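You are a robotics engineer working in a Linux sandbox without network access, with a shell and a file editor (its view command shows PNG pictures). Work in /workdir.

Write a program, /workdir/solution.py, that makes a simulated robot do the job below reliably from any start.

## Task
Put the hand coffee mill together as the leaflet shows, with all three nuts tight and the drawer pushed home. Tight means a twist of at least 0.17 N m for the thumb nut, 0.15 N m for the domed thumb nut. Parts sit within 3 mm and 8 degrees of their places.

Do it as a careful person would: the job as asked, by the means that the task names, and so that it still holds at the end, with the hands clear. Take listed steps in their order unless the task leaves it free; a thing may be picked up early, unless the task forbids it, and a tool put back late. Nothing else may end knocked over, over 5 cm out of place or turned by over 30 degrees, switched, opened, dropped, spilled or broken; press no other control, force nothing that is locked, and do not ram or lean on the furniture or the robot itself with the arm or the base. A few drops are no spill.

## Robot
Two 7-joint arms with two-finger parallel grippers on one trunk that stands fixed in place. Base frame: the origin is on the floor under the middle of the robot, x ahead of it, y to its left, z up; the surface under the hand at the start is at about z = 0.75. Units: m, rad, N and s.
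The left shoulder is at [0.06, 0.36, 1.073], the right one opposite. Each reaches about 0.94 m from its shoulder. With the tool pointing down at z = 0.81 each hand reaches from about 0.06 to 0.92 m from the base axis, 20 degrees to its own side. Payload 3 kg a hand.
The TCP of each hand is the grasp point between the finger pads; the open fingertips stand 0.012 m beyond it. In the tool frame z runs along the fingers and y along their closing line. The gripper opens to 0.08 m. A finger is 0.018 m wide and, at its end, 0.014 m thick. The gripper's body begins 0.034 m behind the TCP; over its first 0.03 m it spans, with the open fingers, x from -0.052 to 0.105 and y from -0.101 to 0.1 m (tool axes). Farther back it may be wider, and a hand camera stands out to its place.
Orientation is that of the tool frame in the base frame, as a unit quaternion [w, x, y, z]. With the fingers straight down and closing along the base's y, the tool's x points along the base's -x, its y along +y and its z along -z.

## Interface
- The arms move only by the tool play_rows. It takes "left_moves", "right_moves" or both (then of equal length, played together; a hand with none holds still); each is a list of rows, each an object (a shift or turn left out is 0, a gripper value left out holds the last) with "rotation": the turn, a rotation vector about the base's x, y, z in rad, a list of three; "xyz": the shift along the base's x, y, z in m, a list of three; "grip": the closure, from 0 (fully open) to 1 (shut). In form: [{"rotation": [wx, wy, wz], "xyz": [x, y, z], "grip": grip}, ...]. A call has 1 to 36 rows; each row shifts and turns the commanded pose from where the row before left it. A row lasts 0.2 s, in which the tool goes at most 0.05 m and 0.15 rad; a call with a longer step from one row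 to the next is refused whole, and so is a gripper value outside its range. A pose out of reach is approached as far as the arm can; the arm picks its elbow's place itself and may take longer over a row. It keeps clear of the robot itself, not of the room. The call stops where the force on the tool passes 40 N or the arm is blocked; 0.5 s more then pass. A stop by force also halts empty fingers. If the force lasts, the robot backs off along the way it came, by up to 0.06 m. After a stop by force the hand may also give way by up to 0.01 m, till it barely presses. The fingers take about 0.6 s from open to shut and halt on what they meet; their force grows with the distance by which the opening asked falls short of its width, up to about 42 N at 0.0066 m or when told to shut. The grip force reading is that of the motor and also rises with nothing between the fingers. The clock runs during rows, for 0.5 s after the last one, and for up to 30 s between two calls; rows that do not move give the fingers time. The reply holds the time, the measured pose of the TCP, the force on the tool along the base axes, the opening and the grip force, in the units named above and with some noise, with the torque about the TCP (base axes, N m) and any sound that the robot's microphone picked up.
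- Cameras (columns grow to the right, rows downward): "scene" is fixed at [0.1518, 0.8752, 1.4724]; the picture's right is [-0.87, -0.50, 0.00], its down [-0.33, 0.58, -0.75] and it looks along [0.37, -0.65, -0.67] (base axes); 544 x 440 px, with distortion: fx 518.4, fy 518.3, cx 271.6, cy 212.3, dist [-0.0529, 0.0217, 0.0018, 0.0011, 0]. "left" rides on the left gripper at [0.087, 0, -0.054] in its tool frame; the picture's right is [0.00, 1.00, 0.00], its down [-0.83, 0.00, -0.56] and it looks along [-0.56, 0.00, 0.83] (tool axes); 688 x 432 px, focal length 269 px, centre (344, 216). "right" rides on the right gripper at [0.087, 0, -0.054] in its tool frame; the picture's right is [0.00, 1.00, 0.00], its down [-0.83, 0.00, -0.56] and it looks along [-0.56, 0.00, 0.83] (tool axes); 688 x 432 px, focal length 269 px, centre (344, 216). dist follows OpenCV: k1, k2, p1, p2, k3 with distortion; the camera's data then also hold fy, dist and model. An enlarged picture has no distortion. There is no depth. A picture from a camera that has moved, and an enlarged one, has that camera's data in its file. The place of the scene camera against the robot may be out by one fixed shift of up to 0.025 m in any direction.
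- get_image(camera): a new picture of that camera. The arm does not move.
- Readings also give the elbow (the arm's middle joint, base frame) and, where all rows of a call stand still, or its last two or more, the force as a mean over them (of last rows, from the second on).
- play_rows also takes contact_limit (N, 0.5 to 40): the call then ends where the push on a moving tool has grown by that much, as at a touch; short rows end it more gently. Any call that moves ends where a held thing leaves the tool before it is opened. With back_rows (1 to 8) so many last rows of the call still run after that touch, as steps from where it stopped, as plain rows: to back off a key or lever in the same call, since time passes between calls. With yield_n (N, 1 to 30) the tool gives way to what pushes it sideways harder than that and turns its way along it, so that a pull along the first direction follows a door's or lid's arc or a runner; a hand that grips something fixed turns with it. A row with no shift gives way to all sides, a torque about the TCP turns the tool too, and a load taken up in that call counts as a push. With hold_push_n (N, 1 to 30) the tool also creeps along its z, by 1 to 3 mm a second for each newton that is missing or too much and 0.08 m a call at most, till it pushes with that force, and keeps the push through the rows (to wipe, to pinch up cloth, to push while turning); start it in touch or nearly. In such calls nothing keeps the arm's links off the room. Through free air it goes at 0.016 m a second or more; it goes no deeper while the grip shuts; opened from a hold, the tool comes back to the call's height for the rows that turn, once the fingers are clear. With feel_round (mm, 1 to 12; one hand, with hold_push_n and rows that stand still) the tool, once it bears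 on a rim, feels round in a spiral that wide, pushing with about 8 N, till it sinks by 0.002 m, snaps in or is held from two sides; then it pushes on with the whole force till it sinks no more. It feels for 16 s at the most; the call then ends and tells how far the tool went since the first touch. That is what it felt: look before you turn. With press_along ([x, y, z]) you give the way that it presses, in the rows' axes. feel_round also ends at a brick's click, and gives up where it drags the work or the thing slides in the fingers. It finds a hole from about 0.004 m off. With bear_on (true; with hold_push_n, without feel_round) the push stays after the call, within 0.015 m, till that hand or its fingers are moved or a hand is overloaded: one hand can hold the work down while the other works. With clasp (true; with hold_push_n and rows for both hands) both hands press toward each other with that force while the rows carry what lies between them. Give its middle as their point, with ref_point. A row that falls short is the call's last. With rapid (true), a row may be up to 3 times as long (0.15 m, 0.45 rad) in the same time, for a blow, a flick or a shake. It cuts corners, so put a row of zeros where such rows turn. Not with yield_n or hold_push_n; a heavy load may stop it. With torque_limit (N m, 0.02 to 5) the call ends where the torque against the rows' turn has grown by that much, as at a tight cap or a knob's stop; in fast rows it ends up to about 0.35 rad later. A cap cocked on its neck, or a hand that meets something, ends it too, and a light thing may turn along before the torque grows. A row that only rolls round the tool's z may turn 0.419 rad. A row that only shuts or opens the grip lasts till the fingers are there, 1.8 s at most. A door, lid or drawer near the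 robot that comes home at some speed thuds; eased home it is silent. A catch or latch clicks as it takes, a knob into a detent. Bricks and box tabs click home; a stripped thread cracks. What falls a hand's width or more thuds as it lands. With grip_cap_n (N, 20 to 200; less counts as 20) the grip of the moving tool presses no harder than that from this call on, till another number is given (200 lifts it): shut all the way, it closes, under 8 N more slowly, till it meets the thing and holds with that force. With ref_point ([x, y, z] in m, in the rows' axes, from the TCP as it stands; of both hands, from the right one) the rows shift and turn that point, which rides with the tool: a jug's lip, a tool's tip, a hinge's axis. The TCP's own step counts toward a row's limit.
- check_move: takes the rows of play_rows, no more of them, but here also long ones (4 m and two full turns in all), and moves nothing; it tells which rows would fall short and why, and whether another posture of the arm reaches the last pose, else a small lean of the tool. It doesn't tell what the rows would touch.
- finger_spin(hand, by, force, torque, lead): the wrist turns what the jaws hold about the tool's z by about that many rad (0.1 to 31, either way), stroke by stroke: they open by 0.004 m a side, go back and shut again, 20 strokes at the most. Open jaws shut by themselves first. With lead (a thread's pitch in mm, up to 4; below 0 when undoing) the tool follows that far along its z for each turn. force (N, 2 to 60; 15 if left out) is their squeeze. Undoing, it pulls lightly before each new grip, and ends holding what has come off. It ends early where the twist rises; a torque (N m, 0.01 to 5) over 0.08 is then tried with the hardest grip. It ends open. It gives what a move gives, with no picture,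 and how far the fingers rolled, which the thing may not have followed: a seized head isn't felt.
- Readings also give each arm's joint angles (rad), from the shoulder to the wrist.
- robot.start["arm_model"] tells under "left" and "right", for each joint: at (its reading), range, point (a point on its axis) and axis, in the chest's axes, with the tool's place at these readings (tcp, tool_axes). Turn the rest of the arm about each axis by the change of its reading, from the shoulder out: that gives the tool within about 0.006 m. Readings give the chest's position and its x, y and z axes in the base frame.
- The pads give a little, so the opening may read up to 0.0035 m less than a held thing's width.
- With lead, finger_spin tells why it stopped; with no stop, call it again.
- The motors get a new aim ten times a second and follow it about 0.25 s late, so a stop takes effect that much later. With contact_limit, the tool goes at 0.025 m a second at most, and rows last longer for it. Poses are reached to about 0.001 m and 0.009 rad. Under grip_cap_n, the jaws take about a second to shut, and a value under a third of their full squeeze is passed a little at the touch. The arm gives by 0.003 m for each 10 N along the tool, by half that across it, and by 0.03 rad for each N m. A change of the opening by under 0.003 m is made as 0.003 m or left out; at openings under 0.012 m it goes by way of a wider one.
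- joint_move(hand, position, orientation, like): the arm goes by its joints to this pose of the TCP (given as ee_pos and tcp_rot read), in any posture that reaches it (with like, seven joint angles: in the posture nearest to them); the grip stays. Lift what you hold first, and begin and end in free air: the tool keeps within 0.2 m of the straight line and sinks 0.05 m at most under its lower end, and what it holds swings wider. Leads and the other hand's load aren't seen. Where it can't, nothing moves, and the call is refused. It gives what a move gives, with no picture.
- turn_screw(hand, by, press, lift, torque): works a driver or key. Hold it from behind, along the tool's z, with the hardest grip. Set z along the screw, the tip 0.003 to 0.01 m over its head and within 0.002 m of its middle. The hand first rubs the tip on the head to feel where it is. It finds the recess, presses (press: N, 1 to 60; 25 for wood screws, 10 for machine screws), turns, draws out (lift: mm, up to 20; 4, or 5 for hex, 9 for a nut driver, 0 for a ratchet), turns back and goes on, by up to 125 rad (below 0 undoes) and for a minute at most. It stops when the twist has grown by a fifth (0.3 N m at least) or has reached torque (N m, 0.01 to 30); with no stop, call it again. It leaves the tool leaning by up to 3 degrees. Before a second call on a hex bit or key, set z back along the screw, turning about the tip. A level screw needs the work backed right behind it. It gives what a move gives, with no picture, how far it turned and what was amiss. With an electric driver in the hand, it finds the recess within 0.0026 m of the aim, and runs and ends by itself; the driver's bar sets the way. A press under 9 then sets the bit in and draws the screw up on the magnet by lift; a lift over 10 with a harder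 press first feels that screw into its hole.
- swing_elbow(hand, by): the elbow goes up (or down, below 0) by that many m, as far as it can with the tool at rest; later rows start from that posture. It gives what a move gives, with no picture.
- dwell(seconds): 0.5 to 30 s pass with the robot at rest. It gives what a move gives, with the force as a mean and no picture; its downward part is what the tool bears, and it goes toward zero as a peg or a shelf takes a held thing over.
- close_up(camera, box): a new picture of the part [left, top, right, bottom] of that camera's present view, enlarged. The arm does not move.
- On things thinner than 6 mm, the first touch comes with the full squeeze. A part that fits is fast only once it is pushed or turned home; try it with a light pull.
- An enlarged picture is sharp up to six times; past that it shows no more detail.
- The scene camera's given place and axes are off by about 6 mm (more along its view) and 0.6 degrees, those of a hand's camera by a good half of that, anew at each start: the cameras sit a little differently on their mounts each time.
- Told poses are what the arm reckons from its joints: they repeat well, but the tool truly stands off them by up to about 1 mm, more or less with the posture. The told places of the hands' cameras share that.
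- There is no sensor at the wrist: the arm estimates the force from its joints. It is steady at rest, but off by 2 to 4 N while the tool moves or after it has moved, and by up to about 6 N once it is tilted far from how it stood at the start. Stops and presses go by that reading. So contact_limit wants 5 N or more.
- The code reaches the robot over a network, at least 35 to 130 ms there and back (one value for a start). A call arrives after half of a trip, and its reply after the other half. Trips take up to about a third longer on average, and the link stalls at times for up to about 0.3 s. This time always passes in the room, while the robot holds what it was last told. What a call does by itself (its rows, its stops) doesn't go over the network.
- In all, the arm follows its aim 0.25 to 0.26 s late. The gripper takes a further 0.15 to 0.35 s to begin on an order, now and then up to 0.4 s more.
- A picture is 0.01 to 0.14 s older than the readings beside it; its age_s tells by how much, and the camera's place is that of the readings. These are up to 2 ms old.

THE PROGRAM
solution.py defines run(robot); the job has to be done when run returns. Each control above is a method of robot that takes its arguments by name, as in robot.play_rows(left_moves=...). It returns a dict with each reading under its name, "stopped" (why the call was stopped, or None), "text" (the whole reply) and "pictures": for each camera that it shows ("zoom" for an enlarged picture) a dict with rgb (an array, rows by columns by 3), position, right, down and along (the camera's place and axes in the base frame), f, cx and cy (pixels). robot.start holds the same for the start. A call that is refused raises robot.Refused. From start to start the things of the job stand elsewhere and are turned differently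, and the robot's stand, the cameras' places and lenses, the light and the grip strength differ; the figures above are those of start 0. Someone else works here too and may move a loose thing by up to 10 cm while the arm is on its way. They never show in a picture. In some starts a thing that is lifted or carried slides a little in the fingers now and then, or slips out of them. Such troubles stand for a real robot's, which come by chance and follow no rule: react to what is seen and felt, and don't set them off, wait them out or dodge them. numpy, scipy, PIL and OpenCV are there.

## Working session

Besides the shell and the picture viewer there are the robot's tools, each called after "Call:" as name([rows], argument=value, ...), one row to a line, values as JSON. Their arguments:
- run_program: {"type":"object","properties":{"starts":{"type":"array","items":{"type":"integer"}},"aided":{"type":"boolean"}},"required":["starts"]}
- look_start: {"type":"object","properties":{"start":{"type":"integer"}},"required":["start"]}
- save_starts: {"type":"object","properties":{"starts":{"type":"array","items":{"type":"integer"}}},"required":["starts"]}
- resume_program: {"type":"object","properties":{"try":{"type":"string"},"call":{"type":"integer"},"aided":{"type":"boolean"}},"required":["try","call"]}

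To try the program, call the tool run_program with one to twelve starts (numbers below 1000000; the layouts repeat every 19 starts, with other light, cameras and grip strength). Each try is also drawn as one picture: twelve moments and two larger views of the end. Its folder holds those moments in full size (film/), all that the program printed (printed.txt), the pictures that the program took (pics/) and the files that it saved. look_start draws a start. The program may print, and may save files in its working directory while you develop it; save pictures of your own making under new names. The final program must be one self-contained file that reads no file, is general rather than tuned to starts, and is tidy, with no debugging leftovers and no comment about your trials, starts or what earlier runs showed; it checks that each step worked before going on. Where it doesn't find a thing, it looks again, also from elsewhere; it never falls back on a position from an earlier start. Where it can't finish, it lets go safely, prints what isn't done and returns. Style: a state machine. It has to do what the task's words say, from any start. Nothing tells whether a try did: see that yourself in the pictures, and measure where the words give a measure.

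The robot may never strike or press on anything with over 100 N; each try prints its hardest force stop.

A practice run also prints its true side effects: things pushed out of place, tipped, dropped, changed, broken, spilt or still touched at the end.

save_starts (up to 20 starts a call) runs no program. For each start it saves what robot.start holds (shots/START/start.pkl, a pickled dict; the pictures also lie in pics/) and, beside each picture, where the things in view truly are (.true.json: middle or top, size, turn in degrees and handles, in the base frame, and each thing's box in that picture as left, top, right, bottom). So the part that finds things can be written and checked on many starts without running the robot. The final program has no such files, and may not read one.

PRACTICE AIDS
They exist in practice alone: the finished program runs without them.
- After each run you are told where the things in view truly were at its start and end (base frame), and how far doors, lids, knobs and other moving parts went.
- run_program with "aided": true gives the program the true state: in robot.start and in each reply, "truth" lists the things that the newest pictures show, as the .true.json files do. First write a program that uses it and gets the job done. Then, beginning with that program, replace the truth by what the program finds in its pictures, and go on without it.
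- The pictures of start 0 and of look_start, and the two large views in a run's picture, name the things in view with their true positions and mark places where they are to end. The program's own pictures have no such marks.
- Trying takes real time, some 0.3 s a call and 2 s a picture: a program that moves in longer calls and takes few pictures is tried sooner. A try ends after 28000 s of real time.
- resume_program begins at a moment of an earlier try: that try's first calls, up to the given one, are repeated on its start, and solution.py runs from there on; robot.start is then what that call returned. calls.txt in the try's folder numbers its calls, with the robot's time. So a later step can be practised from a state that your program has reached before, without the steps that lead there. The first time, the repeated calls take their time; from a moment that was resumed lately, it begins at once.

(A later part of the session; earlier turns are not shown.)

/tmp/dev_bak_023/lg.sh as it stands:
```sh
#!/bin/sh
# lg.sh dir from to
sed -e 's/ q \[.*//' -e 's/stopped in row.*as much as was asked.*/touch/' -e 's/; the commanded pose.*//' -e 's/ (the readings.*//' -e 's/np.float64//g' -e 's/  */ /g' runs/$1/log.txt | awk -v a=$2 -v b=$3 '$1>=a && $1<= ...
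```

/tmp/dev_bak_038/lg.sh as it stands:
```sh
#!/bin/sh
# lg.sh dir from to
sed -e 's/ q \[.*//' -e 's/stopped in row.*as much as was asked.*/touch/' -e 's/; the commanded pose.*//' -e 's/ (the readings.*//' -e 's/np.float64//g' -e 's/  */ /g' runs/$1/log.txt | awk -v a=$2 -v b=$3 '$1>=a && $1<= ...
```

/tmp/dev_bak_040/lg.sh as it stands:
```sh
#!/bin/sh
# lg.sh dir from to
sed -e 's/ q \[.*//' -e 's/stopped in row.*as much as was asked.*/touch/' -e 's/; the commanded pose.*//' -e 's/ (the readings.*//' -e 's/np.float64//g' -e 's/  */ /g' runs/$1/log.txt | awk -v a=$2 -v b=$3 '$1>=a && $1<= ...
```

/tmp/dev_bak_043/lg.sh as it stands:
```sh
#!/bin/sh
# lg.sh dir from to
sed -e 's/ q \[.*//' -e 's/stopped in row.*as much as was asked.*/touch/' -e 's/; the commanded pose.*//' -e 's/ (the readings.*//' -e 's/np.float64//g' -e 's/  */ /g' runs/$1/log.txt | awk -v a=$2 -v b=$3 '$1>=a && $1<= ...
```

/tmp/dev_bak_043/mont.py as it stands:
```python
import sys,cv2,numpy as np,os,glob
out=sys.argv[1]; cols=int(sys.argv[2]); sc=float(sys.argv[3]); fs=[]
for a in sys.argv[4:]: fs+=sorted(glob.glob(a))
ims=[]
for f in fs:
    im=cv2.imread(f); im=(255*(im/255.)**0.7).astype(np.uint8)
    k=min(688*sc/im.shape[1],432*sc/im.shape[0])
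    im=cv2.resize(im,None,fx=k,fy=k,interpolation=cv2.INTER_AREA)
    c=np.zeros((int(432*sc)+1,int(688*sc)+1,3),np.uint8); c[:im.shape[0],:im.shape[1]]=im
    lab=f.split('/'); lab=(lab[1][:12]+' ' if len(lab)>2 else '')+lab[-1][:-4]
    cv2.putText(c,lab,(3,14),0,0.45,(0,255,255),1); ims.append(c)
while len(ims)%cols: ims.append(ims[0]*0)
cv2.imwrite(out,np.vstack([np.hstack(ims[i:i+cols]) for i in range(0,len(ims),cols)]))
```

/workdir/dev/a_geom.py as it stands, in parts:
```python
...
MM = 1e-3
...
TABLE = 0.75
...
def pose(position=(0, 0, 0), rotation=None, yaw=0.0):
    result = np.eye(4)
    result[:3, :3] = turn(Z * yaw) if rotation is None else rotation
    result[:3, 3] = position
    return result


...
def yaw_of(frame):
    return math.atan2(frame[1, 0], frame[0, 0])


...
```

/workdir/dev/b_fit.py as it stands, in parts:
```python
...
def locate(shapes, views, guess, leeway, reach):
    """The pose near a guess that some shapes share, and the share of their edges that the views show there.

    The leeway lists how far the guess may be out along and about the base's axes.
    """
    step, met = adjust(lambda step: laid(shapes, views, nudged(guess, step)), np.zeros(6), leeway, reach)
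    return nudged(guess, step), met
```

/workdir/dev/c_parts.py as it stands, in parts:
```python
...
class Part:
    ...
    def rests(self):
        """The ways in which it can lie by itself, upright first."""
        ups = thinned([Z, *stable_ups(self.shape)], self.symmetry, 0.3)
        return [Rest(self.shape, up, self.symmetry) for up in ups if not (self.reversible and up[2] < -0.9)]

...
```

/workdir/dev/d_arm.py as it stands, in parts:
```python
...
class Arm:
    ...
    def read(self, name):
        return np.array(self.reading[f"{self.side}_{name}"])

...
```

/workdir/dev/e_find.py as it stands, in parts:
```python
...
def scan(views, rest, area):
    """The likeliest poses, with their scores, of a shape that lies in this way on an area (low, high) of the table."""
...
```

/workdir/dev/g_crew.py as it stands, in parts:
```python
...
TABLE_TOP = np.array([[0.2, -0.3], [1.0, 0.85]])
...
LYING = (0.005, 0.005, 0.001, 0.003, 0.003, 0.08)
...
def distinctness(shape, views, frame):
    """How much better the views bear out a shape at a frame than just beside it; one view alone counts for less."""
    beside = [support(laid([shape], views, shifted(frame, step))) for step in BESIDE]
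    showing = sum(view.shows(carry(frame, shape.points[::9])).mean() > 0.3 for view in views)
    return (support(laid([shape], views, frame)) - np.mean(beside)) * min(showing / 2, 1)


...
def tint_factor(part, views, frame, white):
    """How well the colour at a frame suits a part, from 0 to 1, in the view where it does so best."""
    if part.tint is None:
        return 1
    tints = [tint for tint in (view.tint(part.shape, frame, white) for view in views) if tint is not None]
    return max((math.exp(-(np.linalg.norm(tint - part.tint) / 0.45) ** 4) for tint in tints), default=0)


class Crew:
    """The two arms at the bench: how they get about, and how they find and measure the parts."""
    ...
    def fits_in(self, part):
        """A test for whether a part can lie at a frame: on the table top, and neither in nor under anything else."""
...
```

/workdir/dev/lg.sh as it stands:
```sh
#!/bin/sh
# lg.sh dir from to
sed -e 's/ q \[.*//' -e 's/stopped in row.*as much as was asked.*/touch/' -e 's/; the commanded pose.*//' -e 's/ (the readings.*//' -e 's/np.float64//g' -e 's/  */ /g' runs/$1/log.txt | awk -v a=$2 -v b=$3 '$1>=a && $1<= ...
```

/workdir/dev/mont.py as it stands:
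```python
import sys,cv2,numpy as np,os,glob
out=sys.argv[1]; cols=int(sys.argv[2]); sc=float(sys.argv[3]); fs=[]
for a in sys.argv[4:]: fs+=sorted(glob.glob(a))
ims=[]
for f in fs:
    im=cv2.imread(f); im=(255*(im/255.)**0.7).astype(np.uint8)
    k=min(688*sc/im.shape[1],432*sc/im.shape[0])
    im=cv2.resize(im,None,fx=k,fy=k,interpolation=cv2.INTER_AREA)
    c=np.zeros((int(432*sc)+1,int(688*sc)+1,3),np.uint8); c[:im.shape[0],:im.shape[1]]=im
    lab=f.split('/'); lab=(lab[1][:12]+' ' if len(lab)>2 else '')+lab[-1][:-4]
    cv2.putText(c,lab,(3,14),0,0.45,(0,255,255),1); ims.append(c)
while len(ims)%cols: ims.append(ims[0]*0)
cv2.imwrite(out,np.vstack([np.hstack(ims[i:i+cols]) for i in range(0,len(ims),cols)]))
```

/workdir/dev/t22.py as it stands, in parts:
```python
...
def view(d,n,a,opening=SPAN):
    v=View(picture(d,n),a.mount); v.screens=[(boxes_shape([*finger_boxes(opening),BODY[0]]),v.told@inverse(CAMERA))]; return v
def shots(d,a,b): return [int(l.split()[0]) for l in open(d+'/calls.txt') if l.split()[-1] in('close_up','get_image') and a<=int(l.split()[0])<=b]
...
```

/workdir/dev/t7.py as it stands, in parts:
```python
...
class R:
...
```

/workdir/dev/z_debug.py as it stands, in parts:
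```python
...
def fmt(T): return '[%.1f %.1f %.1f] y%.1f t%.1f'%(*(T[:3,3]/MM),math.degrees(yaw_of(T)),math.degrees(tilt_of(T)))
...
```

```bash
cd /workdir && sh dev/lg.sh 043_start107 0 330 210 | head -60; grep -n "calib" runs/043_start*/log.txt | sed -e 's/.*043_//' -e 's/log.txt:[0-9]*://' | awk '{for(i=1;i<=NF;i++) if($i=="met") m=$(i+1); printf "%s %s %s; ", ($1==p?"":"\n"$1), $0~/right/?"R":"L", m; p=$1}' | cut -c1-200
```

```text
 0.0 c0 SURVEY case
 6.9 c3 call swing_elbow 1.0s None 
 47.4 c39 spot case 0.13 [611.2 547.9 749.4] y0.2 t0.0 | 0.12 [610.8 418.9 750.6] y90.0 t0.1 | 0.09 [675.2 418.9 750.9] y89.7 t0.0 tint [[0.31, -0.31], [0.3, -0.31]]
 47.4 c39 spot case 0.08 [725.1 417.9 749.6] y90.4 t0.0 | 0.04 [932.4 255.8 750.4] y91.1 t0.1 | 0.04 [867.2 101.9 750.3] y95.6 t0.0 tint [[0.31, -0.3], [0.29, -0.29]]
 47.4 c39 SETBACK the case is not to be seen
 47.4 c39 RECOVER case
 47.4 c39 PLAN case
 47.4 c39 SURVEY case
 83.6 c59 call swing_elbow 1.5s None 
 98.5 c76 spot case 0.12 [611.6 548.4 749.3] y0.2 t0.0 | 0.10 [611.0 418.9 750.1] y89.8 t0.0 | 0.08 [673.3 492.0 749.9] y1.3 t0.1 tint [[0.29, -0.29], [0.3, -0.3]]
 98.5 c76 spot case 0.09 [725.1 417.6 750.2] y90.4 t0.0 | 0.05 [932.3 258.1 749.8] y91.2 t0.0 | 0.04 [867.9 361.9 750.6] y90.5 t0.1 tint [[0.3, -0.32], [0.3, -0.25]]
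 98.5 c76 SETBACK the case is not to be seen
 98.5 c76 RECOVER case
 98.5 c76 PLAN case
 98.5 c76 SURVEY case
 147.4 c112 spot case 0.13 [611.3 547.7 749.1] y0.2 t0.0 | 0.12 [611.2 418.8 750.1] y90.1 t0.0 | 0.09 [675.1 418.7 750.6] y89.8 t0.1 tint [[0.3, -0.29], [0.3, -0.32]]
 147.4 c112 spot case 0.09 [724.9 417.5 749.7] y90.5 t0.0 | 0.04 [932.3 256.6 749.8] y91.2 t0.0 | 0.01 [869.7 394.5 750.1] y87.0 t0.0 tint [[0.3, -0.29], [0.29, -0.28]]
 147.4 c112 SETBACK the case is not to be seen
 147.4 c112 RECOVER case
 147.4 c112 PLAN case
 147.4 c112 SURVEY case
 196.3 c148 spot case 0.12 [611.0 418.9 750.0] y89.9 t0.0 | 0.09 [677.1 270.2 749.1] y90.2 t0.1 | 0.09 [676.0 419.0 749.7] y90.2 t0.0 tint [[0.28, -0.27], [0.24, -0.3]]
 196.3 c148 spot case 0.13 [676.4 272.3 747.6] y88.3 t0.1 | 0.09 [725.3 417.4 750.0] y90.3 t0.0 | 0.03 [933.3 299.7 750.4] y0.6 t0.0 tint [[0.4, -0.29], [0.32, -0.16]]
 196.3 c148 calib left [-2.24 1.46 -6.16] [ 0.0014 0.0013 -0.0002] met 0.70 [674.2 264.7 749.9] y88.8 t0.0
 196.3 c148 orient [674.2 264.7 749.9] y-91.2 t0.0 tops [0.7, 0.59] fronts [32, -26, -1, -11]
 230.3 c157 calib left [-2.87 2.9 -6.55] [ 0.0054 0.0025 -0.0007] met 0.72 [674.1 264.8 749.7] y-91.2 t0.0
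 230.3 c157 orient [674.1 264.8 749.7] y-91.2 t0.0 tops [0.72, 0.61] fronts [80, -34, 12, -31]
 230.3 c157 spot drawer 0.40 [533.4 -32.1 750.1] y-110.0 t0.1 | 0.24 [635.8 -69.6 749.8] y70.0 t0.0 | 0.07 [773.5 471.4 749.8] y-179.3 t0.1 tint [[0.29, -0.13], [0.19, -0.19]]
 230.3 c157 spot hopper 0.34 [469.5 475.3 750.1] y65.6 t0.0 | 0.10 [467.1 470.8 749.7] y65.6 t0.1 | 0.00 [852.1 136.4 748.7] y92.6 t0.0 tint [[0.38, -0.85], [0.27, -0.84]]
 230.3 c157 spot crank 0.50 [605.5 149.1 749.8] y-174.0 t0.1 | 0.15 [818.0 319.7 748.0] y92.4 t0.0 | 0.14 [605.3 148.9 749.5] y-154.7 t0.0 tint [[0.02, 0.11], [0.07, 0.11]]
 230.3 c157 spot ring burr 0.36 [516.2 307.0 750.0] y49.6 t0.0 | 0.05 [635.0 -161.0 750.1] y96.3 t0.0 | 0.05 [828.8 394.5 750.1] y126.3 t0.0 tint [[-0.02, 0.06], [-0.05, 0.06]]
 230.3 c157 spot spindle 0.25 [659.9 425.7 748.8] y0.0 t0.0 | 0.15 [643.7 -143.1 749.6] y0.0 t0.0 | 0.05 [833.4 139.2 749.6] y-0.0 t0.0 tint [[0.22, -0.11], [0.2, -0.14]]
 230.3 c157 spot collar 0.34 [594.8 621.5 749.4] y0.0 t0.0 | 0.02 [475.6 374.2 746.8] y0.0 t0.0 | 0.01 [834.0 388.6 751.4] y0.0 t0.0 tint [[0.73, -0.25], [0.85, -0.23]]
 230.3 c157 spot first thumb nut 0.52 [376.9 187.7 749.9] y0.0 t0.0 | 0.49 [617.3 52.5 749.9] y0.0 t0.0 | 0.06 [718.3 399.5 748.4] y-0.0 t0.0 tint [[0.2, -0.4], [0.17, -0.58]]
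 230.3 c157 spot second thumb nut 0.49 [617.3 52.5 749.9] y0.0 t0.0 | 0.06 [718.3 399.5 748.4] y-0.0 t0.0 | 0.04 [828.9 399.7 747.8] y0.0 t0.0 tint [[0.13, -0.42], [0.11, -0.47]]
 230.3 c157 spot domed nut 0.28 [692.9 152.4 750.6] y-0.0 t0.0 | 0.11 [971.9 69.0 750.3] y0.0 t0.0 | 0.09 [718.8 400.1 749.4] y-0.0 t0.0 tint [[-0.04, 0.07], [-0.06, 0.05]]
 230.3 c157 spot bottle 0.42 [557.9 -243.3 745.3] y3.4 t0.1 | 0.27 [718.5 -247.0 745.9] y-3.9 t0.0 | 0.22 [627.8 -167.6 745.5] y5.8 t0.0 | 0.05 [626.0 -157.4 745.2] y5.0 t0.0 | 0.05 [775.4 386.0 744.2] y1.2 t0.
 230.3 c157 PLAN case
 230.3 c157 move left case at [674.1 264.8 749.7] y-91.2 t0.0 h-1.6>-0.3 lean 0.00>0.00 to [644.1 294.8 750.0] y-16.2 t0.0 cpu 23.6
 230.3 c157 GRASP case
 263.7 c159 fit d000 match case met 0.86 d [-0.3 0.4 0.8] [-0. -0. -0.] [673.8 265.2 750.5] y-91.2 t0.0
 266.2 c161 feel short -0.6 F [0.9, 1.8, 2.4] side [-0.1 -0. -0.6]
 270.2 c165 grip 49.6 32.5
 271.0 c167 fit d001 match case met 0.81 d [ 0.1 0.3 -0.3] [-0.1 0. 0.1] [672.8 265.2 754.8] y-91.2 t0.9
 271.0 c167 CARRY case
 274.1 c168 SET_DOWN case
 274.1 c169 fit d002 match case met 0.74 d [-0. 0.5 0.2] [ 0.1 0.1 -0.2] [644.0 296.3 768.4] y-16.8 t1.1
 277.7 c173 feel short 1.2 F [1.4, 0.1, -4.5] side [0.4 0.3 1.2]
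 278.9 c174 grip 60.6 0.1
 280.1 c176 fit d003 match case met 0.77 d [-0.4 -0.1 0.7] [ 0. -0. 0.3] [644.4 295.6 750.7] y-15.9 t0.0
 280.1 c176 PLAN case
 280.1 c176 PLAN case
 280.1 c176 move left spindle at [659.9 425.7 748.8] y0.0 t0.0 h1.3>1.0 lean -0.00>-0.00 fit cpu 1.4
 280.1 c176 GRASP spindle
 293.1 c178 call swing_elbow 1.5s None 
 293.1 c179 fit d004 match spindle met 0.59 d [ 0.1 -0.6 0.5] [0. 0. 0.] rel [-20.4 128.9 -1.4] y15.9 t0.0
 295.6 c181 feel short -0.6 F [2.9, 0.5, 2.0] side [-0.4 -0.2 -0.6]
 299.1 c185 grip 9.9 33.0
 300.1 c187 fit d005 match spindle met 0.68 d [-0.2 0.1 1.3] [ 0.5 0. -0. ] rel [-20.9 128.7 19.4] y15.9 t0.5
 300.1 c187 CARRY spindle

start104/ L 0.64;  L 0.66;  L 0.73;  R 0.60; 
start105/ L 0.63;  L 0.71; 
start105/1012.5 R 0.68; 
start106/ L 0.65;  L 0.68;  R 0.72; 
start107/ L 0.70;  L 0.72; 
start107/1185.1 R 0.48; 
start108/ L 0.63;  L 0.67;  R 0.67; 
start109/ L 0.54;  L 0.59; 
start110/ L 0.60;  L 0.66; 
start110/1083.7 R 0.76; 
start111/ L 0.57;  L 0.60;  L 0.55;  L 0.56; 
start111/1436.8 R 0.55; 
start112/ L 0.65;  L 0.68;  L 0.67;  L 0.66; 
start112/1388.2 R 0.70; 
start113/ L 0.74;  L 0.76;  R 0.75; 
```

```bash
cd /workdir && cat dev/t22.py; ls runs/043_start107/pics | head -8; python3 dev/mont.py /tmp/m.png 3 0.66 $(ls runs/043_start107/pics/*left*.png | awk 'NR%3==2' | head -6); cat dev/e_find.py
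```

```text
__name__='x'
exec(open('/workdir/dev/t7.py').read())
import json,glob,re
def picture(d,n):
    C=[int(l.split()[0]) for l in open(d+'/calls.txt') if l.split()[-1] in('close_up','get_image')]; P=sorted(glob.glob(d+'/pics/*.png'),key=lambda f:int(f.split('/')[-1].split('_')[0]))[3:]
    f=P[C.index(n)]; p=json.load(open(f[:-3]+'json')); p['rgb']=cv2.imread(f)[:,:,::-1]; return p
def view(d,n,a,opening=SPAN):
    v=View(picture(d,n),a.mount); v.screens=[(boxes_shape([*finger_boxes(opening),BODY[0]]),v.told@inverse(CAMERA))]; return v
def shots(d,a,b): return [int(l.split()[0]) for l in open(d+'/calls.txt') if l.split()[-1] in('close_up','get_image') and a<=int(l.split()[0])<=b]
def overlay(v,shape,F,name):
    im=(255*(v.rgb[:,:,::-1]/255.)**0.7).astype(np.uint8).copy(); t=Trace(v,shape,inverse(v.camera)@F,0.6*MM)
    if len(t.points):
        m=t.likeness(np.zeros(len(t.points)),0.2*MM)[0].max(1)
        for (u,w),k in zip(t.pixels,m): cv2.circle(im,(int(u*16),int(w*16)),10,(0,255,0) if k>0.4 else (0,0,255),-1,cv2.LINE_AA,4)
    cv2.imwrite(name,im)
000_left.json
000_left.png
000_right.json
000_right.png
000_scene.json
000_scene.png
006_left.json
006_left.png


# --------------------------------------------------------------------------- searching pictures

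CELL = 2 * MM               # the grain of a bird's-eye map
TILE = 24                   # cells that share one template
WAYS = 8                    # edge directions that are told apart


class Rest:
    """One way in which a shape can lie on a level surface, and how it then looks from each side."""

    def __init__(self, shape, up, symmetry):
        self.shape, self.up = shape, up
        tipped = Rotation.align_vectors([Z], [up])[0].as_matrix()
        cloud = shape.cloud @ tipped.T
        low, high = cloud.min(0), cloud.max(0)
        self.frame = pose(-np.array([*(low + high)[:2] / 2, low[2]]), tipped)
        self.radius = np.linalg.norm(carry(self.frame, shape.cloud)[:, :2], axis=1).max()
        period = 2 * math.pi / (symmetry if abs(up[2]) > 0.99 else 1)
        count = math.ceil(period * self.radius / (3.5 * CELL))
        self.yaws = np.arange(count) * period / count
        self.height = np.median(carry(self.frame, shape.points)[:, 2])
        self._looks = {}

    def look(self, slant, side):
        """Some of the edge points, with their directions, as seen at this slant from this side."""
        key = (min(round(slant / 0.25), 4), round(side / (math.pi / 8)) % 16)
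        if key not in self._looks:
            eye = turn(Z * key[1] * math.pi / 8) @ turn(Y * max(0.25 * key[0], 0.05)) @ Z * 0.45
            points, tangents = self.shape.edges(carry(inverse(self.frame), eye))
            some = np.linspace(0, len(points) - 1, 56).astype(int)
            self._looks[key] = carry(self.frame, points[some]), tangents[some] @ self.frame[:3, :3].T
        return self._looks[key]


def ranked(findings):
    """Findings that begin with their scores, the best first."""
    return sorted(findings, key=lambda finding: -finding[0])


def thinned(ups, symmetry, angle):
    """Those directions in a shape's axes that differ by an angle from all before them, given its symmetry."""
    spins, kept = np.array([turn(Z * k * 2 * math.pi / symmetry) for k in range(symmetry)]), []
    for up in ups:
        if all((spins @ up @ other).max() < math.cos(angle) for other in kept):
            kept.append(up)
    return kept


def stable_ups(shape):
    """The directions, in the shape's axes, that point up when it lies at rest; the lowest ways to lie come first."""
    faces, middle = ConvexHull(shape.cloud).equations, shape.cloud.mean(0)
    heights = -(faces[:, :3] @ middle + faces[:, 3])
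    return [-faces[i, :3] for i in np.argsort(heights)
            if (faces[:, :3] @ (middle + faces[i, :3] * heights[i]) + faces[:, 3]).max() < 0.02 * MM]


def edge_layers(image, shown):
    """For each direction, a map that tells where the edges in the shown part of an image run that way."""
    dx, dy = (cv2.Sobel(image, -1, *order, scale=1 / 8) for order in ((0, 1), (1, 0)))
    xx, xy, yy = (dx * dx).sum(2), (dx * dy).sum(2), (dy * dy).sum(2)
    strength = shown * (xx + yy) / (xx + yy + 0.012 ** 2)
    ways = map(level, np.arange(WAYS) * math.pi / WAYS)
    shares = ((s * s * xx - 2 * s * c * xy + c * c * yy) / (xx + yy + 1e-12) for c, s, _ in ways)
    return np.array([strength * share ** 5 for share in shares], np.float32)


def widened(layers, radii):
    return np.mean([[cv2.dilate(layer, np.ones((2 * radius + 1,) * 2)) for layer in layers] for radius in radii], 0)


def plan_layers(view, height, corner, size):
    """The edge layers of a bird's-eye map of the plane at a height."""
    xs, ys = (corner[i] + CELL * np.arange(size[i]) for i in (0, 1))
    pixels = view.project(np.stack([*np.meshgrid(xs, ys, indexing="ij"), np.full(size, height)], -1))
    image = view.sample(pixels, int(np.clip(math.log2(CELL * view.f / (view.camera[2, 3] - height)), 0, 3)))
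    shown = view.inside(pixels) & (cv2.remap(view.unexplained, pixels.astype(np.float32), None, cv2.INTER_NEAREST) > 0)
    return widened(edge_layers(image, shown), (0, 1, 1))


def edge_map(view, *plane):
    """The layers of the edges that have come since an earlier view, if there is one, with tangles played down."""
    layers = plan_layers(view, *plane)
    if view.earlier:
        layers = np.maximum(layers - plan_layers(view.earlier, *plane), 0)
    return (100 * (layers - 0.8 * layers.mean(0))).astype(np.int8)


def scan(views, rest, area):
    """The likeliest poses, with their scores, of a shape that lies in this way on an area (low, high) of the table."""
    height, pad = TABLE + rest.height, int(rest.radius / CELL) + 50
    tiles = np.ceil((area[1] - area[0]) / (TILE * CELL)).astype(int)
    corner, spins = area[0] - pad * CELL, np.array([turn(Z * yaw) for yaw in rest.yaws])
    maps = [edge_map(view, height, corner, tuple(tiles * TILE + 2 * pad)) for view in views]
    maps = [np.lib.stride_tricks.sliding_window_view(edges, (TILE, TILE), (1, 2)) for edges in maps]

    def likeness(eye, windows, middle):
        """How well one view bears the shape out, for each of its turns and each cell of a tile."""
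        sight = eye - middle
        slant, side = math.acos(unit(sight)[2]), math.atan2(sight[1], sight[0])
        looks = np.array([rest.look(slant, side - yaw) for yaw in rest.yaws]) @ spins.transpose(0, 2, 1)[:, None]
        rays = np.stack([looks[:, 0], looks[:, 0] + looks[:, 1] * MM]) - sight
        spots = eye[:2] + rays[..., :2] * (height - eye[2]) / rays[..., 2:]
        run = spots[1] - spots[0]
        way = np.round(np.arctan2(run[..., 1], run[..., 0]) * WAYS / math.pi).astype(int) % WAYS
        cells = np.clip(np.round((spots[0] - corner) / CELL - TILE / 2), 0, np.array(windows.shape[1:3]) - 1).astype(int)
        return windows[way, cells[..., 0], cells[..., 1]].sum(1, dtype=np.int16).clip(0) / (100 * way.shape[1])

    found = []
    for tile in np.ndindex(*tiles):
        middle = np.array([*area[0] + (np.array(tile) + 0.5) * TILE * CELL, TABLE])
        scores = sum(likeness(view.camera[:3, 3], windows, middle) ** 2 for view, windows in zip(views, maps)
                     if view.inside(view.project(middle + Z * rest.height), -20))
        if np.any(scores):
            k, *cell = np.unravel_index(scores.argmax(), scores.shape)
            place = middle + np.array([*(np.array(cell) - TILE / 2) * CELL, 0])
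            found.append((math.sqrt(scores[k].max()), pose(place, spins[k]) @ rest.frame))
    return ranked(found)[:14]


class Sieve:
    """A search for a shape in any pose at all: of many random poses, the better ones are kept and bettered."""

    ROUNDS = ((1, 2500, 8), (0.6, 700, 16), (0.35, 200, 30), (0.15, 60, 40))    # slack, poses kept, tries for each

    def __init__(self, shape, views, perches):
        """perches(places) tells how high over the table the shape may lie at each of some places."""
        self.shape, self.views, self.perches = shape, views, perches
        self.random = np.random.default_rng(0)
        self.middle = shape.bounds.mean(0)
        self.hull = shape.cloud[ConvexHull(shape.cloud).vertices] - self.middle
        self.radius = np.linalg.norm(self.hull, axis=1).max()

    def floors(self, rotations):
        return TABLE - (rotations[:, 2] @ self.hull.T).min(1)

    def new_edges(self, view, scale):
        """The edge layers of a view at a scale, less those of an earlier view if there is one."""
        images = (view.reduced(0), view.unexplained)
        layers = edge_layers(*(cv2.resize(one, None, fx=scale, fy=scale, interpolation=cv2.INTER_AREA) for one in images))
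        return np.maximum(layers - widened(self.new_edges(view.earlier, scale), (1,)), 0) if view.earlier else layers

    def map(self, view, place, slack):
        """A scale, and a view's edge layers at it, widened by a slack at a place and with tangles played down."""
        pixel = np.linalg.norm(view.camera[:3, 3] - place) / view.f
        scale = min(pixel / np.clip(slack / 2, 0.4 * MM, 1.5 * MM), 1)
        cells = round(slack * scale / pixel)
        layers = widened(self.new_edges(view, scale), range((cells + 1) // 3, cells + 1))
        return scale, np.pad(layers - 0.6 * layers.mean(0), ((0, 0), (1, 1), (1, 1)))

    def rate(self, maps, rotations, places):
        """How well the views bear out each of many poses."""
        total = 0
        for view, (scale, layers) in zip(self.views, maps):
            axes = (rotations.transpose(0, 2, 1) @ view.camera[:3, :3]).astype(np.float32)
            middles = carry(inverse(view.camera), places)[:, None].astype(np.float32)
            sides = ((axes * middles).sum(2) @ SIDES.T).argmin(1)
            points, tangents = np.moveaxis(self.shape.looks[sides] @ axes[:, None], 1, 0)
            spots = (points + middles)[..., :2] / (points + middles)[..., 2:]
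            run = tangents[..., :2] - spots * tangents[..., 2:]
            way = np.round(np.arctan2(run[..., 0], run[..., 1]) * WAYS / math.pi).astype(int) % WAYS
            cells = ((spots * view.f + view.centre + 0.5) * scale + 1).clip(0, np.array(layers.shape[:0:-1]) - 1)
            total += layers[way, cells[..., 1].astype(int), cells[..., 0].astype(int)].mean(1).clip(0) ** 2
        return total

    def sift(self, centre, reach, count):
        """The likeliest, with their scores, of so many poses whose middles lie within a reach of a centre."""
        rotations = Rotation.random(count, self.random).as_matrix()
        places = centre[:2] + self.random.uniform(-reach, reach, (count, 2))
        places = np.column_stack([places, self.floors(rotations) + self.perches(places)])
        for share, keep, tries in self.ROUNDS:
            slack = share * min(3 * MM + 0.075 * self.radius, reach / 3)
            maps = [self.map(view, centre, slack) for view in self.views]
            scores = np.hstack([self.rate(maps, *lot) for lot in zip(*(np.array_split(one, 1 + len(one) // 3000)
                                                                       for one in (rotations, places)))])
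            rotations, places, scores = (column[np.argsort(-scores)[:keep]] for column in (rotations, places, scores))
            for _ in range(tries):
                steps = self.random.normal(size=(keep, 6)) * self.random.uniform(0.1, 1, (keep, 1)) * slack
                turned = Rotation.from_rotvec(steps[:, 3:] * 1.6 / self.radius).as_matrix() @ rotations
                moved = places + steps[:, :3] * (1, 1, 0.5)
                moved[:, 2] = self.floors(turned) + np.maximum(moved[:, 2] - self.floors(rotations), 0)
                rated = self.rate(maps, turned, moved)
                better = rated > scores
                rotations[better], places[better], scores[better] = turned[better], moved[better], rated[better]
        return ranked((math.sqrt(score), pose(place - rotation @ self.middle, rotation))
                      for score, rotation, place in zip(scores, rotations, places))


def relief(views):
    """Points on whatever stands above the table, from pictures taken a little apart at one height."""
    def local_mean(values):
        return cv2.blur(values, (5, 5))

    lead = views[0]
    images = [view.reduced(0) / cv2.GaussianBlur(view.reduced(0) + 0.02, (0, 0), 5) for view in views]
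    images = [image * view.unmasked[..., None] for view, image in zip(views, images)]
    power = local_mean(((images[0] - local_mean(images[0])) ** 2).sum(2)) + 1e-3
    lens = np.array([[lead.f, 0, lead.centre[0]], [0, lead.f, lead.centre[1]], [0, 0, 1]])
    rays, eye = lead.camera[:3, :3] @ np.linalg.inv(lens), lead.camera[:3, 3]
    drops = 1 / np.arange(1 / (eye[2] - TABLE + 0.03), 1 / (eye[2] - TABLE - 0.28), 0.035)

    def warped(view, image, drop):
        warp = lens @ view.camera[:3, :3].T @ (rays - np.outer(eye - view.camera[:3, 3], rays[2]) / drop)
        return cv2.warpPerspective(image, warp, power.shape[::-1], flags=cv2.WARP_INVERSE_MAP | cv2.INTER_LINEAR)

    costs = np.zeros((len(drops), *power.shape), np.uint8)
    for layer, drop in zip(costs, drops):
        misfit = sum((warped(view, image, drop) - images[0]) ** 2 for view, image in zip(views[1:], images[1:]))
        layer[:] = np.minimum(60 * local_mean(cv2.transform(misfit, np.ones((1, 3)))) / power, 255)
    open_below = cv2.erode(np.min([warped(view, view.unmasked, eye[2] - TABLE) for view in views], 0), np.ones((5, 5)))
    best, least = costs.argmin(0), costs.min(0)
    for near in range(-4, 5):
        np.put_along_axis(costs, np.clip(best + near, 0, len(drops) - 1)[None], 255, 0)
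    sure = (costs.min(0) > 2.0 * least + 6) & (least < 60) & (open_below > 0)
    best = cv2.filterSpeckles(np.where(sure, best, -9).astype(np.int16), -9, 50, 1)[0]
    rows, columns = np.nonzero(best >= 0)
    pixels = np.stack([columns, rows, np.ones(len(rows))], 1)
    nearness, flat = 1 / drops[best[rows, columns]], 1 / (eye[2] - TABLE)
    bias = np.zeros(3)
    for band in (0.1, 0.06, 0.04, 0.03):
        table = np.abs(nearness - flat - pixels @ bias) < band
        bias = np.linalg.lstsq(pixels[table], nearness[table] - flat, rcond=None)[0]
    ways = pixels @ rays.T
    points = eye - ways / (ways[:, 2] * (nearness - pixels @ bias))[:, None]
    return points[points[:, 2] > TABLE + 0.011]


def skyline(points):
    """A cloud over the tops and down the sides of whatever the points lie on."""
    gap, low, size = 6 * MM, np.array([0.1, -0.7]), (170, 280)
    cells = np.round((points[:, :2] - low) / gap).astype(int)
    within = ((cells >= 0) & (cells < size)).all(1)
    tops, counts = np.zeros(size, np.float32), np.zeros(size)
    np.maximum.at(tops, tuple(cells[within].T), points[within, 2] - TABLE)
    np.add.at(counts, tuple(cells[within].T), 1)
    tops = cv2.morphologyEx(tops * (counts > 5), cv2.MORPH_CLOSE, np.ones((7, 7)))
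    count, islands = cv2.connectedComponents(cv2.dilate((tops > 0).astype(np.uint8), np.ones((3, 3))))
    cores = cv2.erode(tops, np.ones((3, 3))) > 0
    tops[np.bincount(islands[cores], minlength=count)[islands] == 0] = 0
    summits = (tops > 0.07) & (tops > cv2.dilate(tops, np.ones((11, 11))) - 0.015)
    tops[summits] += 0.035              # a clear top, such as a bottle's neck, does not show in the pictures
    feet, cloud = cv2.erode(tops, np.ones((3, 3))), []
    for under in np.arange(0, 0.34, 2 * gap):
        cells = np.argwhere((tops > 0) & (tops - under >= feet))
        cloud.append(np.column_stack([low + gap * cells, TABLE + tops[tuple(cells.T)] - under]))
    return np.vstack(cloud)
```

View /tmp/m.png

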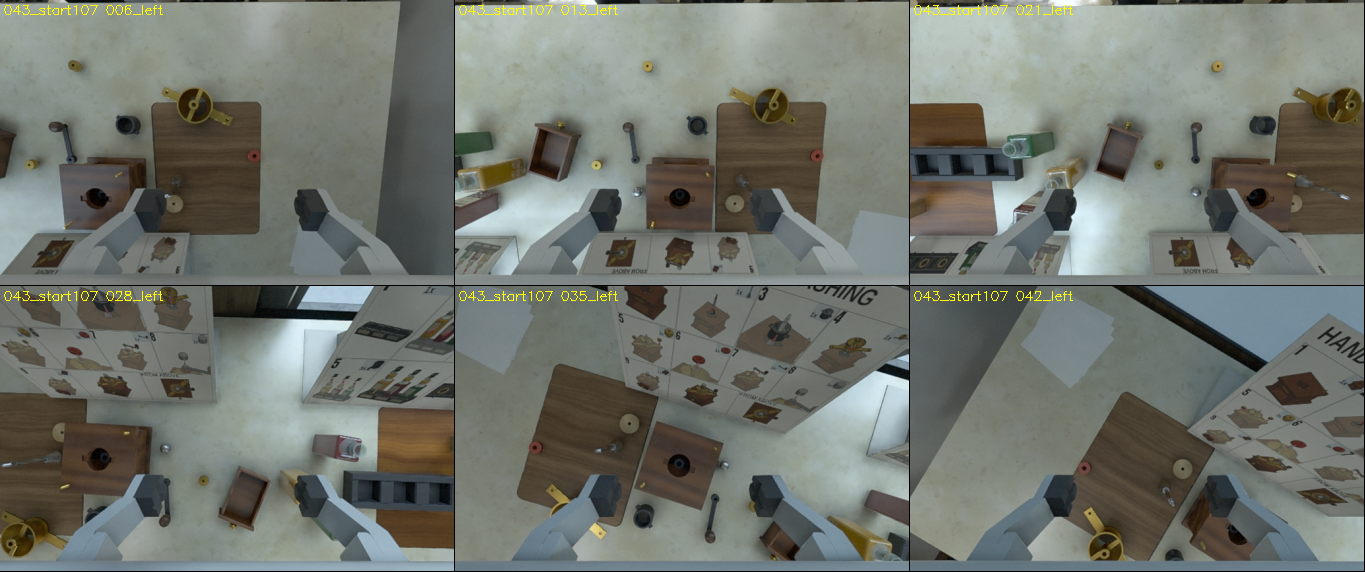

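```bash
cd /workdir && cat > dev/t45.py <<'EOF'
exec(open('/workdir/dev/t22.py').read())
d='runs/043_start107'; c=Crew(R(d)); b=c.bench; p=b.case
for lo,hi in ((0,39),(113,148)):
  V=[view(d,k,b.left) for k in shots(d,lo,hi)][::3]
  for G in (V[:3],V[3:]):
    found=scan(G,p.rests[0],TABLE_TOP)
    print('scan',' | '.join('%.2f*%.2f %.0f %.0f y%.0f'%(s,tint_factor(p,G,f,b.left.white),*f[:2,3]/MM,math.degrees(yaw_of(f))) for s,f in found[:14]))
    T=pose((.674,.265,TABLE),yaw=math.radians(89))
    for L in (LYING,(.005,.005,.005,.01,.01,.08)):
        f,m=locate([p.shape],G,T,L,6*MM); print('  true',fmt(f),'%.2f'%m,'%.2f'%distinctness(p.shape,G,f),c.fits_in(p)(f))
EOF
OMP_NUM_THREADS=1 python3 dev/t45.py; sed -n 1,200p dev/b_fit.py
```

```text
scan 0.70*1.00 672 268 y88 | 0.46*1.00 672 276 y88 | 0.44*1.00 674 418 y88 | 0.43*1.00 674 420 y88 | 0.42*1.00 680 272 y96 | 0.38*1.00 680 418 y88 | 0.37*1.00 680 420 y88 | 0.37*1.00 610 420 y88 | 0.36*1.00 610 546 y0 | 0.36*1.00 610 416 y88 | 0.35*1.00 674 328 y0 | 0.34*1.00 680 276 y96 | 0.34*1.00 610 488 y0 | 0.33*1.00 674 492 y0
  true [673.6 266.2 744.9] yaw 88.7 tilt 0.04 0.61 0.35 False
  true [673.9 266.2 744.5] yaw 88.8 tilt 0.11 0.63 0.37 False
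scan 0.70*1.00 676 262 y88 | 0.56*1.00 680 264 y88 | 0.42*0.56 870 392 y88 | 0.41*0.55 870 362 y88 | 0.41*0.58 876 396 y84 | 0.40*0.59 868 160 y88 | 0.40*0.58 868 276 y88 | 0.40*0.61 866 102 y96 | 0.39*0.60 868 246 y0 | 0.39*0.64 874 362 y84 | 0.38*0.45 882 -230 y88 | 0.38*0.70 932 256 y92 | 0.38*1.00 722 416 y92 | 0.38*0.60 874 160 y84
  true [675.5 263.2 744.7] yaw 88.7 tilt 0.02 0.72 0.49 False
  true [675.3 263.5 743.9] yaw 88.7 tilt 0.16 0.75 0.53 False
scan 0.70*1.00 672 268 y88 | 0.48*1.00 672 276 y88 | 0.46*1.00 676 416 y88 | 0.44*1.00 674 420 y88 | 0.41*1.00 680 270 y88 | 0.39*1.00 680 416 y88 | 0.37*1.00 680 420 y88 | 0.36*1.00 610 420 y88 | 0.36*1.00 612 418 y88 | 0.36*1.00 672 492 y4 | 0.35*1.00 610 548 y0 | 0.35*1.00 680 276 y96 | 0.34*1.00 514 416 y0 | 0.34*1.00 674 328 y0
  true [673.9 266.2 744.3] yaw 88.8 tilt 0.04 0.60 0.34 False
  true [674.3 266.1 743.8] yaw 88.8 tilt 0.15 0.62 0.36 False
scan 0.69*1.00 676 262 y88 | 0.57*1.00 680 262 y88 | 0.42*0.57 876 396 y84 | 0.42*0.55 870 392 y88 | 0.40*0.65 934 302 y0 | 0.40*0.62 868 276 y88 | 0.40*0.61 870 364 y88 | 0.39*0.60 868 274 y88 | 0.39*1.00 676 276 y88 | 0.38*1.00 722 416 y92 | 0.38*0.69 880 352 y4 | 0.38*0.58 868 162 y88 | 0.38*0.61 866 102 y96 | 0.38*1.00 724 420 y92
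  true [675.6 263.1 744.6] yaw 88.6 tilt 0.05 0.73 0.51 False
  true [675.3 263.4 743.9] yaw 88.7 tilt 0.10 0.76 0.54 False


# --------------------------------------------------------------------------- pictures and fitting

class View:
    """A picture, the place of its camera, and the things known to stand in front of it."""

    def __init__(self, picture, mount=None):
        self.rgb = picture["rgb"]
        self.f = picture["f"]
        self.centre = np.array([picture["cx"], picture["cy"]]) - 0.5
        axes = np.array([picture["right"], picture["down"], picture["along"]]).T
        self.told = pose(picture["position"], Rotation.from_matrix(axes).as_matrix())
        self.camera = self.told if mount is None else self.told @ mount
        self.screens = []
        self.earlier = None         # a view from the same place, taken before the thing that is sought came there
        self._reduced, self._unexplained = {}, None

    def reduced(self, n):
        """The picture, its dark parts lifted, halved n times."""
        if n not in self._reduced:
            image = np.sqrt(self.rgb.astype(np.float32) / 255)
            if n:
                image = cv2.resize(image, None, fx=0.5 ** n, fy=0.5 ** n, interpolation=cv2.INTER_AREA)
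            self._reduced[n] = cv2.GaussianBlur(image, (0, 0), 0.7)
        return self._reduced[n]

    def pixels(self, seen):
        """Where points that are given in the camera's axes lie in the picture."""
        return self.centre + self.f * seen[..., :2] / np.maximum(seen[..., 2:], 1e-3)

    def project(self, points):
        return self.pixels(carry(inverse(self.camera), points))

    def inside(self, pixels, margin=3):
        size = np.array(self.rgb.shape[1::-1])
        return ((pixels > margin) & (pixels < size - 1 - margin)).all(-1)

    def shows(self, points, own=None):
        """Which of these points lie in the picture and behind none of its screens but their own."""
        shown = self.inside(self.project(points))
        for shape, frame in self.screens:
            if shape is not own:
                back = inverse(frame)
                shown[shown] = ~shape.hides(carry(back, points[shown]), carry(back, self.camera[:3, 3]))
        return shown

    @cached_property
    def unmasked(self):
        """Where the picture is not covered by the hand, which is its first screen."""
        mask = np.ones(self.rgb.shape[:2], np.uint8)
        shape, frame = self.screens[0]
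        for box in shape.boxes:
            corners = carry(inverse(self.camera) @ frame, list(product(*box.T)))
            cv2.fillConvexPoly(mask, cv2.convexHull(self.pixels(corners).clip(-9999, 9999).astype(np.int32)), 0)
        return cv2.erode(mask, np.ones((15, 15)))

    def put_behind(self, screens):
        """Takes note of the things, as (shape, frame), that stand in front of the camera besides the hand."""
        self.screens[1:], self._unexplained = screens, None
        return self

    @property
    def unexplained(self):
        """Where the picture shows neither the hand nor an edge of its other screens."""
        if self._unexplained is None:
            self._unexplained = self.unmasked.copy()
            for shape, frame in self.screens[1:]:
                eye = carry(inverse(frame), self.camera[:3, 3])
                points = np.vstack([shape.edges(eye)[0], shape.creases[~shape.hides(shape.creases, eye)]])
                pixels, radius = self.project(carry(frame, points)), int(1.5 + 1.5 * MM * self.f / np.linalg.norm(eye))
                for pixel in pixels[self.inside(pixels)].round().astype(int):
                    cv2.circle(self._unexplained, pixel.tolist(), radius, 0, -1)
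        return self._unexplained

    @property
    def white(self):
        """The colour of the brighter part of the picture, to measure tints against."""
        colours = self.rgb[self.unmasked > 0][::7].astype(float)
        return np.median(colours[colours.sum(1) > np.percentile(colours.sum(1), 60)], 0)

    def tint(self, shape, frame, white):
        """The logarithms of red and of blue over green on a shape; None if too little of it shows."""
        points = shape.cloud[::len(shape.cloud) // 200 + 1]
        points = carry(frame, points[~shape.hides(points, carry(inverse(frame), self.camera[:3, 3]))])
        points = points[self.shows(points, shape)]
        if len(points) < 10:
            return None
        red, green, blue = np.log((255 * np.median(self.sample(self.project(points)), 0) ** 2 + 3) / white)
        return np.array([red - green, blue - green])

    def sample(self, pixels, n=0):
        grid = ((pixels + 0.5) * 0.5 ** n - 0.5).astype(np.float32)
        flat = grid.reshape(len(grid), -1, 2)
        values = cv2.remap(self.reduced(n), flat, None, cv2.INTER_LINEAR, borderMode=cv2.BORDER_REPLICATE)
        return values.reshape(grid.shape[:-1] + (3,))


class Trace:
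    """A shape's edge points in one view, and the picture's edges that run near each of them."""

    FAINT = 0.005

    def __init__(self, view, shape, relative, reach):
        self.view = view
        points, tangents = shape.edges(inverse(relative)[:3, 3])
        ways = view.pixels(carry(relative, points + tangents * 0.1 * MM)) - view.pixels(carry(relative, points))
        size = view.f * MM / np.maximum(carry(relative, points)[:, 2], 1e-3)
        keep = view.shows(carry(view.camera @ relative, points), shape)
        keep &= np.linalg.norm(ways, axis=1) > 0.03 * size
        self.points, self.size, ways = points[keep], size[keep] / MM, unit(ways[keep])
        self.normals = ways[:, ::-1] * [1, -1]
        self.pixels = view.pixels(carry(relative, self.points))
        self.offsets, self.weights, self.grain = np.zeros((0, 1)), np.zeros((0, 1)), 1
        if len(self.points):
            self._search(ways, reach * np.median(self.size))

    def _search(self, ways, reach):
        n = int(np.clip(math.ceil(math.log2(max(reach, 1) / 12)), 0, 3))
        self.grain = 2 ** n
        span = int(reach / self.grain) + 4
        across = np.arange(-span, span + 1)[None, :, None, None] * self.normals[:, None, None]
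        along = np.arange(-2, 3)[None, None, :, None] * ways[:, None, None]
        strip = self.view.sample(self.pixels[:, None, None] + (across + along) * self.grain, n).mean(2)
        slope = np.linalg.norm(strip[:, 2:] - strip[:, :-2], axis=2) / 2
        left, mid, right = slope[:, :-2], slope[:, 1:-1], slope[:, 2:]
        peaks = np.where((mid > left) & (mid >= right), mid, 0)
        fine = 0.5 * (left - right) / np.minimum(left - 2 * mid + right, -1e-9)
        best = np.argsort(-peaks, axis=1)[:, :4]
        peaks = np.take_along_axis(peaks, best, 1)
        self.offsets = (best - span + 2 + np.take_along_axis(np.clip(fine, -1, 1), best, 1)) * self.grain
        self.weights = peaks ** 2 / (peaks ** 2 + (2 * self.FAINT) ** 2) * np.sqrt(peaks / (peaks[:, :1] + 1e-9))

    def moved(self, relative):
        return ((self.view.pixels(carry(relative, self.points)) - self.pixels) * self.normals).sum(1)

    def likeness(self, moved, width):
        """For each point and each edge near it, how well they agree; and the width used, in pixels."""
        width = np.hypot(width * self.size, 0.6 * self.grain)[:, None]
        return self.weights * np.exp(-0.5 * ((self.offsets - moved[:, None]) / width) ** 2), width[:, 0]


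def adjust(place, start, leeway, reach):
    """Finds the numbers that lay shapes best onto the edges in their views.

    place(numbers) lists (view, shape, the shape's pose in the camera's axes); leeway tells how far each
    number is expected to stray from its start. Returns the numbers and the share of edges that were met.
    """
    start, leeway = np.array(start, float), np.array(leeway, float)
    free = np.flatnonzero(leeway)
    numbers, fine = start.copy(), 0.12 * MM
    stages = [reach * 0.4 ** k for k in range(8) if reach * 0.4 ** k > 1.1 * MM] + [0.8 * MM, 0.5 * MM]
    for stage in stages:
        traces = [Trace(view, shape, relative, stage) for view, shape, relative in place(numbers)]
        slopes = []
        for i in free:
            tried = place(numbers + 1e-5 * (np.arange(len(numbers)) == i))
            slopes.append(np.concatenate([t.moved(r) for t, (_, _, r) in zip(traces, tried)]) / 1e-5)
        slopes = np.array(slopes).reshape(len(free), -1).T
        ends = np.cumsum([len(t.points) for t in traces])[:-1]
        step, pull = np.zeros(len(free)), 20 / leeway[free] ** 2
        for width in np.geomspace(0.5 * stage, max(0.2 * stage, fine), 6):
            aims, trust = [], []
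            for trace, moved in zip(traces, np.split(slopes @ step, ends)):
                likeness, pixels = trace.likeness(moved, width)
                total = likeness.sum(1)
                aims.append((likeness * trace.offsets).sum(1) / np.maximum(total, 1e-9))
                trust.append(total / (total + 0.15) / pixels ** 2)
            aims, trust = np.concatenate(aims), np.concatenate(trust)
            step = np.linalg.solve(slopes.T @ (slopes * trust[:, None]) + np.diag(pull),
                                   slopes.T @ (trust * aims) - pull * (numbers - start)[free])
        numbers[free] += step
    return numbers, support(place(numbers))


def matches(placed, width=0.2 * MM):
    """For each edge point that should be in sight, how well its picture bears it out, from 0 to 1."""
    traces = [Trace(view, shape, relative, 3 * width) for view, shape, relative in placed]
    return np.concatenate([t.likeness(np.zeros(len(t.points)), width)[0].max(1) for t in traces])


def support(placed):
    met = matches(placed)
    return met.sum() / max(len(met), 20)


def laid(shapes, views, frame):
    return [(view, shape, inverse(view.camera) @ frame) for view in views for shape in shapes]


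def locate(shapes, views, guess, leeway, reach):
    """The pose near a guess that some shapes share, and the share of their edges that the views show there.

    The leeway lists how far the guess may be out along and about the base's axes.
    """
    step, met = adjust(lambda step: laid(shapes, views, nudged(guess, step)), np.zeros(6), leeway, reach)
    return nudged(guess, step), met
```

```bash
cd /workdir && sh dev/lg.sh 043_start107 1085 1165 190 | head -50; echo; grep -n "passed its limit" runs/043_start110/log.txt | cut -c1-330; sh dev/lg.sh 043_start110 0 2000 190 | grep -B12 -A6 "passed its limit"
```

```text
1087.1 c670 fit d153 sight_crank crank met 0.58 d [0.9 0.5 0.9] [-0.5 0. 0.6] rel [-0.4 0.5 150.3] y117.3 t0.7
1087.1 c671 fit d154 sight_case case met 0.85 d [ 0.3 -0.1 0.2] [ 0. -0.1 -0. ] [639.1 297.8 750.0] y-13.7 t0.1
1087.1 c672 fit d155 match domed met 0.68 d [-0.1 0.2 -0.6] [-0. 0. -0.] rel [-0.2 0.1 159.0] y13.7 t0.1
1094.2 c677 fit d156 sight_crank crank met 0.71 d [ 0.4 0. -0.6] [-0.5 0.6 0.2] rel [-0.0 0.6 149.7] y57.5 t0.9
1094.2 c678 fit d157 sight_case case met 0.80 d [-0.4 -0.3 0. ] [ 0. -0. 0.1] [638.7 297.5 750.0] y-13.7 t0.0
1094.2 c679 fit d158 match domed met 0.68 d [0.5 0.4 0.5] [-0.2 0.3 -0. ] rel [0.4 0.5 159.6] y13.7 t0.4
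1102.1 c684 fit d159 sight_crank crank met 0.69 d [ 0.3 -0.2 0.2] [ 0.5 0.5 -0.7] rel [0.4 0.5 149.9] y-0.7 t0.7
1104.8 c685 PLAN domed nut
1104.8 c685 move left drawer at [533.4 -32.1 750.1] y-110.0 t0.1 h2.8>-1.8 lean 0.55>0.55 fit cpu 0.2
1104.8 c685 GRASP drawer
1118.7 c690 fit d160 sight_case case met 0.87 d [ 0.6 0.2 -0.2] [-0. -0. -0.1] [639.3 297.7 749.8] y-13.8 t0.0
1123.8 c692 fit d161 match drawer met 0.80 d [-0. 0.4 0.2] [-0.1 -0. -0. ] [533.3 -31.7 750.3] y-110.1 t0.1
1126.3 c694 feel short 0.1 F [-2.3, 0.1, 0.3] side [-0.2 -0.5 0.1]
1129.8 c698 grip 4.6 32.5
1130.8 c700 fit d162 match drawer met 0.82 d [-0.2 -0.2 -0.3] [-0.2 -0.1 -0. ] [533.3 -31.8 769.9] y-110.1 t0.2
1130.8 c700 CARRY drawer
1136.0 c702 call swing_elbow 1.8s None 
1136.0 c702 SEAT drawer
1136.0 c703 fit d163 match drawer met 0.73 d [-0.9 0.7 -0.2] [-0.2 0.2 0.1] [590.1 100.4 771.1] y-13.6 t0.3
1144.5 c713 feel short 60.8 F [-0.3, -0.7, 1.6] side [-14.9 -58.9 -0.3]
1149.8 c714 call play_rows 5.3s stopped in row 2 (left hand): it sank and bears again, or is held from two sides
1149.8 c714 wriggle short 55.0 F [1.3, -1.3, 1.6] side [-13.6 -53.2 0.4]
1150.6 c715 SETBACK the drawer will not go in
1150.6 c715 RECOVER drawer
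1151.6 c716 CARRY drawer
1156.3 c717 SET_DOWN drawer
1156.3 c718 fit d164 match drawer met 0.77 d [-1. 0.7 -0.2] [ 0.5 1.5 -0.2] rel [42.8 -157.5 14.3] y89.8 t1.5
1160.2 c722 feel short 0.8 F [1.2, -1.6, 2.7] side [0.4 0.1 0.8]
1161.3 c723 grip 13.6 0.0
1162.5 c725 fit d165 match drawer met 0.80 d [-0.1 0.2 0.2] [0. 0. 0.1] rel [43.3 -158.1 0.3] y90.2 t0.1
1162.5 c725 PLAN drawer
1162.5 c725 move right drawer at [643.6 133.8 750.2] y76.4 t0.0 h2.9>1.3 lean -0.45>-0.45 fit cpu 0.3
1162.5 c725 GRASP drawer

208: 693.2 c366    call play_rows 2.5s stopped in row 8 (left hand): the force on the tool passed its limit at 40 N (the readings are from after the stop); the commanded pose is now the measured one  q [-0.08, 0.25, 0.65, 2.28, -0.25, 0.68, -0.6]
 667.0 c348 PLAN collar
 667.0 c348 move left collar at [774.9 537.6 750.7] y0.0 t0.4 h-0.8>-1.4 lean 0.00>0.00 fit cpu 0.5
 667.0 c348 GRASP collar
 673.3 c350 fit d092 match collar met 0.78 d [-0.3 -0.1 0.4] [0. 0. 0.1] [774.6 537.5 751.1] y0.1 t0.4
 676.2 c352 feel short -0.2 F [0.4, 1.6, 3.6] side [-0.8 -0.1 -0.2]
 680.6 c356 grip 30.1 37.7
 681.6 c358 fit d093 match collar met 0.85 d [-0.4 -0.5 0. ] [-0. 0.3 0. ] [774.0 536.7 770.9] y0.1 t0.1
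 681.6 c358 CARRY collar
 687.5 c359 SEAT collar
 687.5 c360 fit d094 match collar met 0.84 d [-0.1 0.2 -0.1] [-0.2 -0.2 0. ] rel [0.1 -0.2 175.3] y0.1 t0.2
 687.5 c361 fit d095 sight_case case met 0.91 d [-0.3 -0.2 0. ] [ 0. -0. 0.4] [506.2 72.9 750.1] y-32.2 t0.0
 687.5 c362 square d096 [0.72, 0.72, 0.5, 0.7] True [-0.0 -0.0 154.8] y96.2 t0.0
 693.2 c366 call play_rows 2.5s stopped in row 8 (left hand): the force on the tool passed its limit at 40 N
 693.2 c366 feel short 1.7 F [1.4, -1.0, 1.7] side [-0.3 -0.2 1.7]
 694.2 c367 grip 41.0 0.1
 696.1 c369 CHECK collar
 696.1 c370 fit d097 sight_case case met 0.91 d [ 0. -0.2 0.1] [-0. -0.1 0. ] [506.2 72.7 750.2] y-32.2 t0.1
 696.1 c371 fit d098 match collar met 0.83 d [-0.5 0.6 0.6] [-0.1 -0.1 -0. ] rel [-0.7 0.2 142.3] y-0.2 t0.2
 696.1 c371 PLAN collar
```

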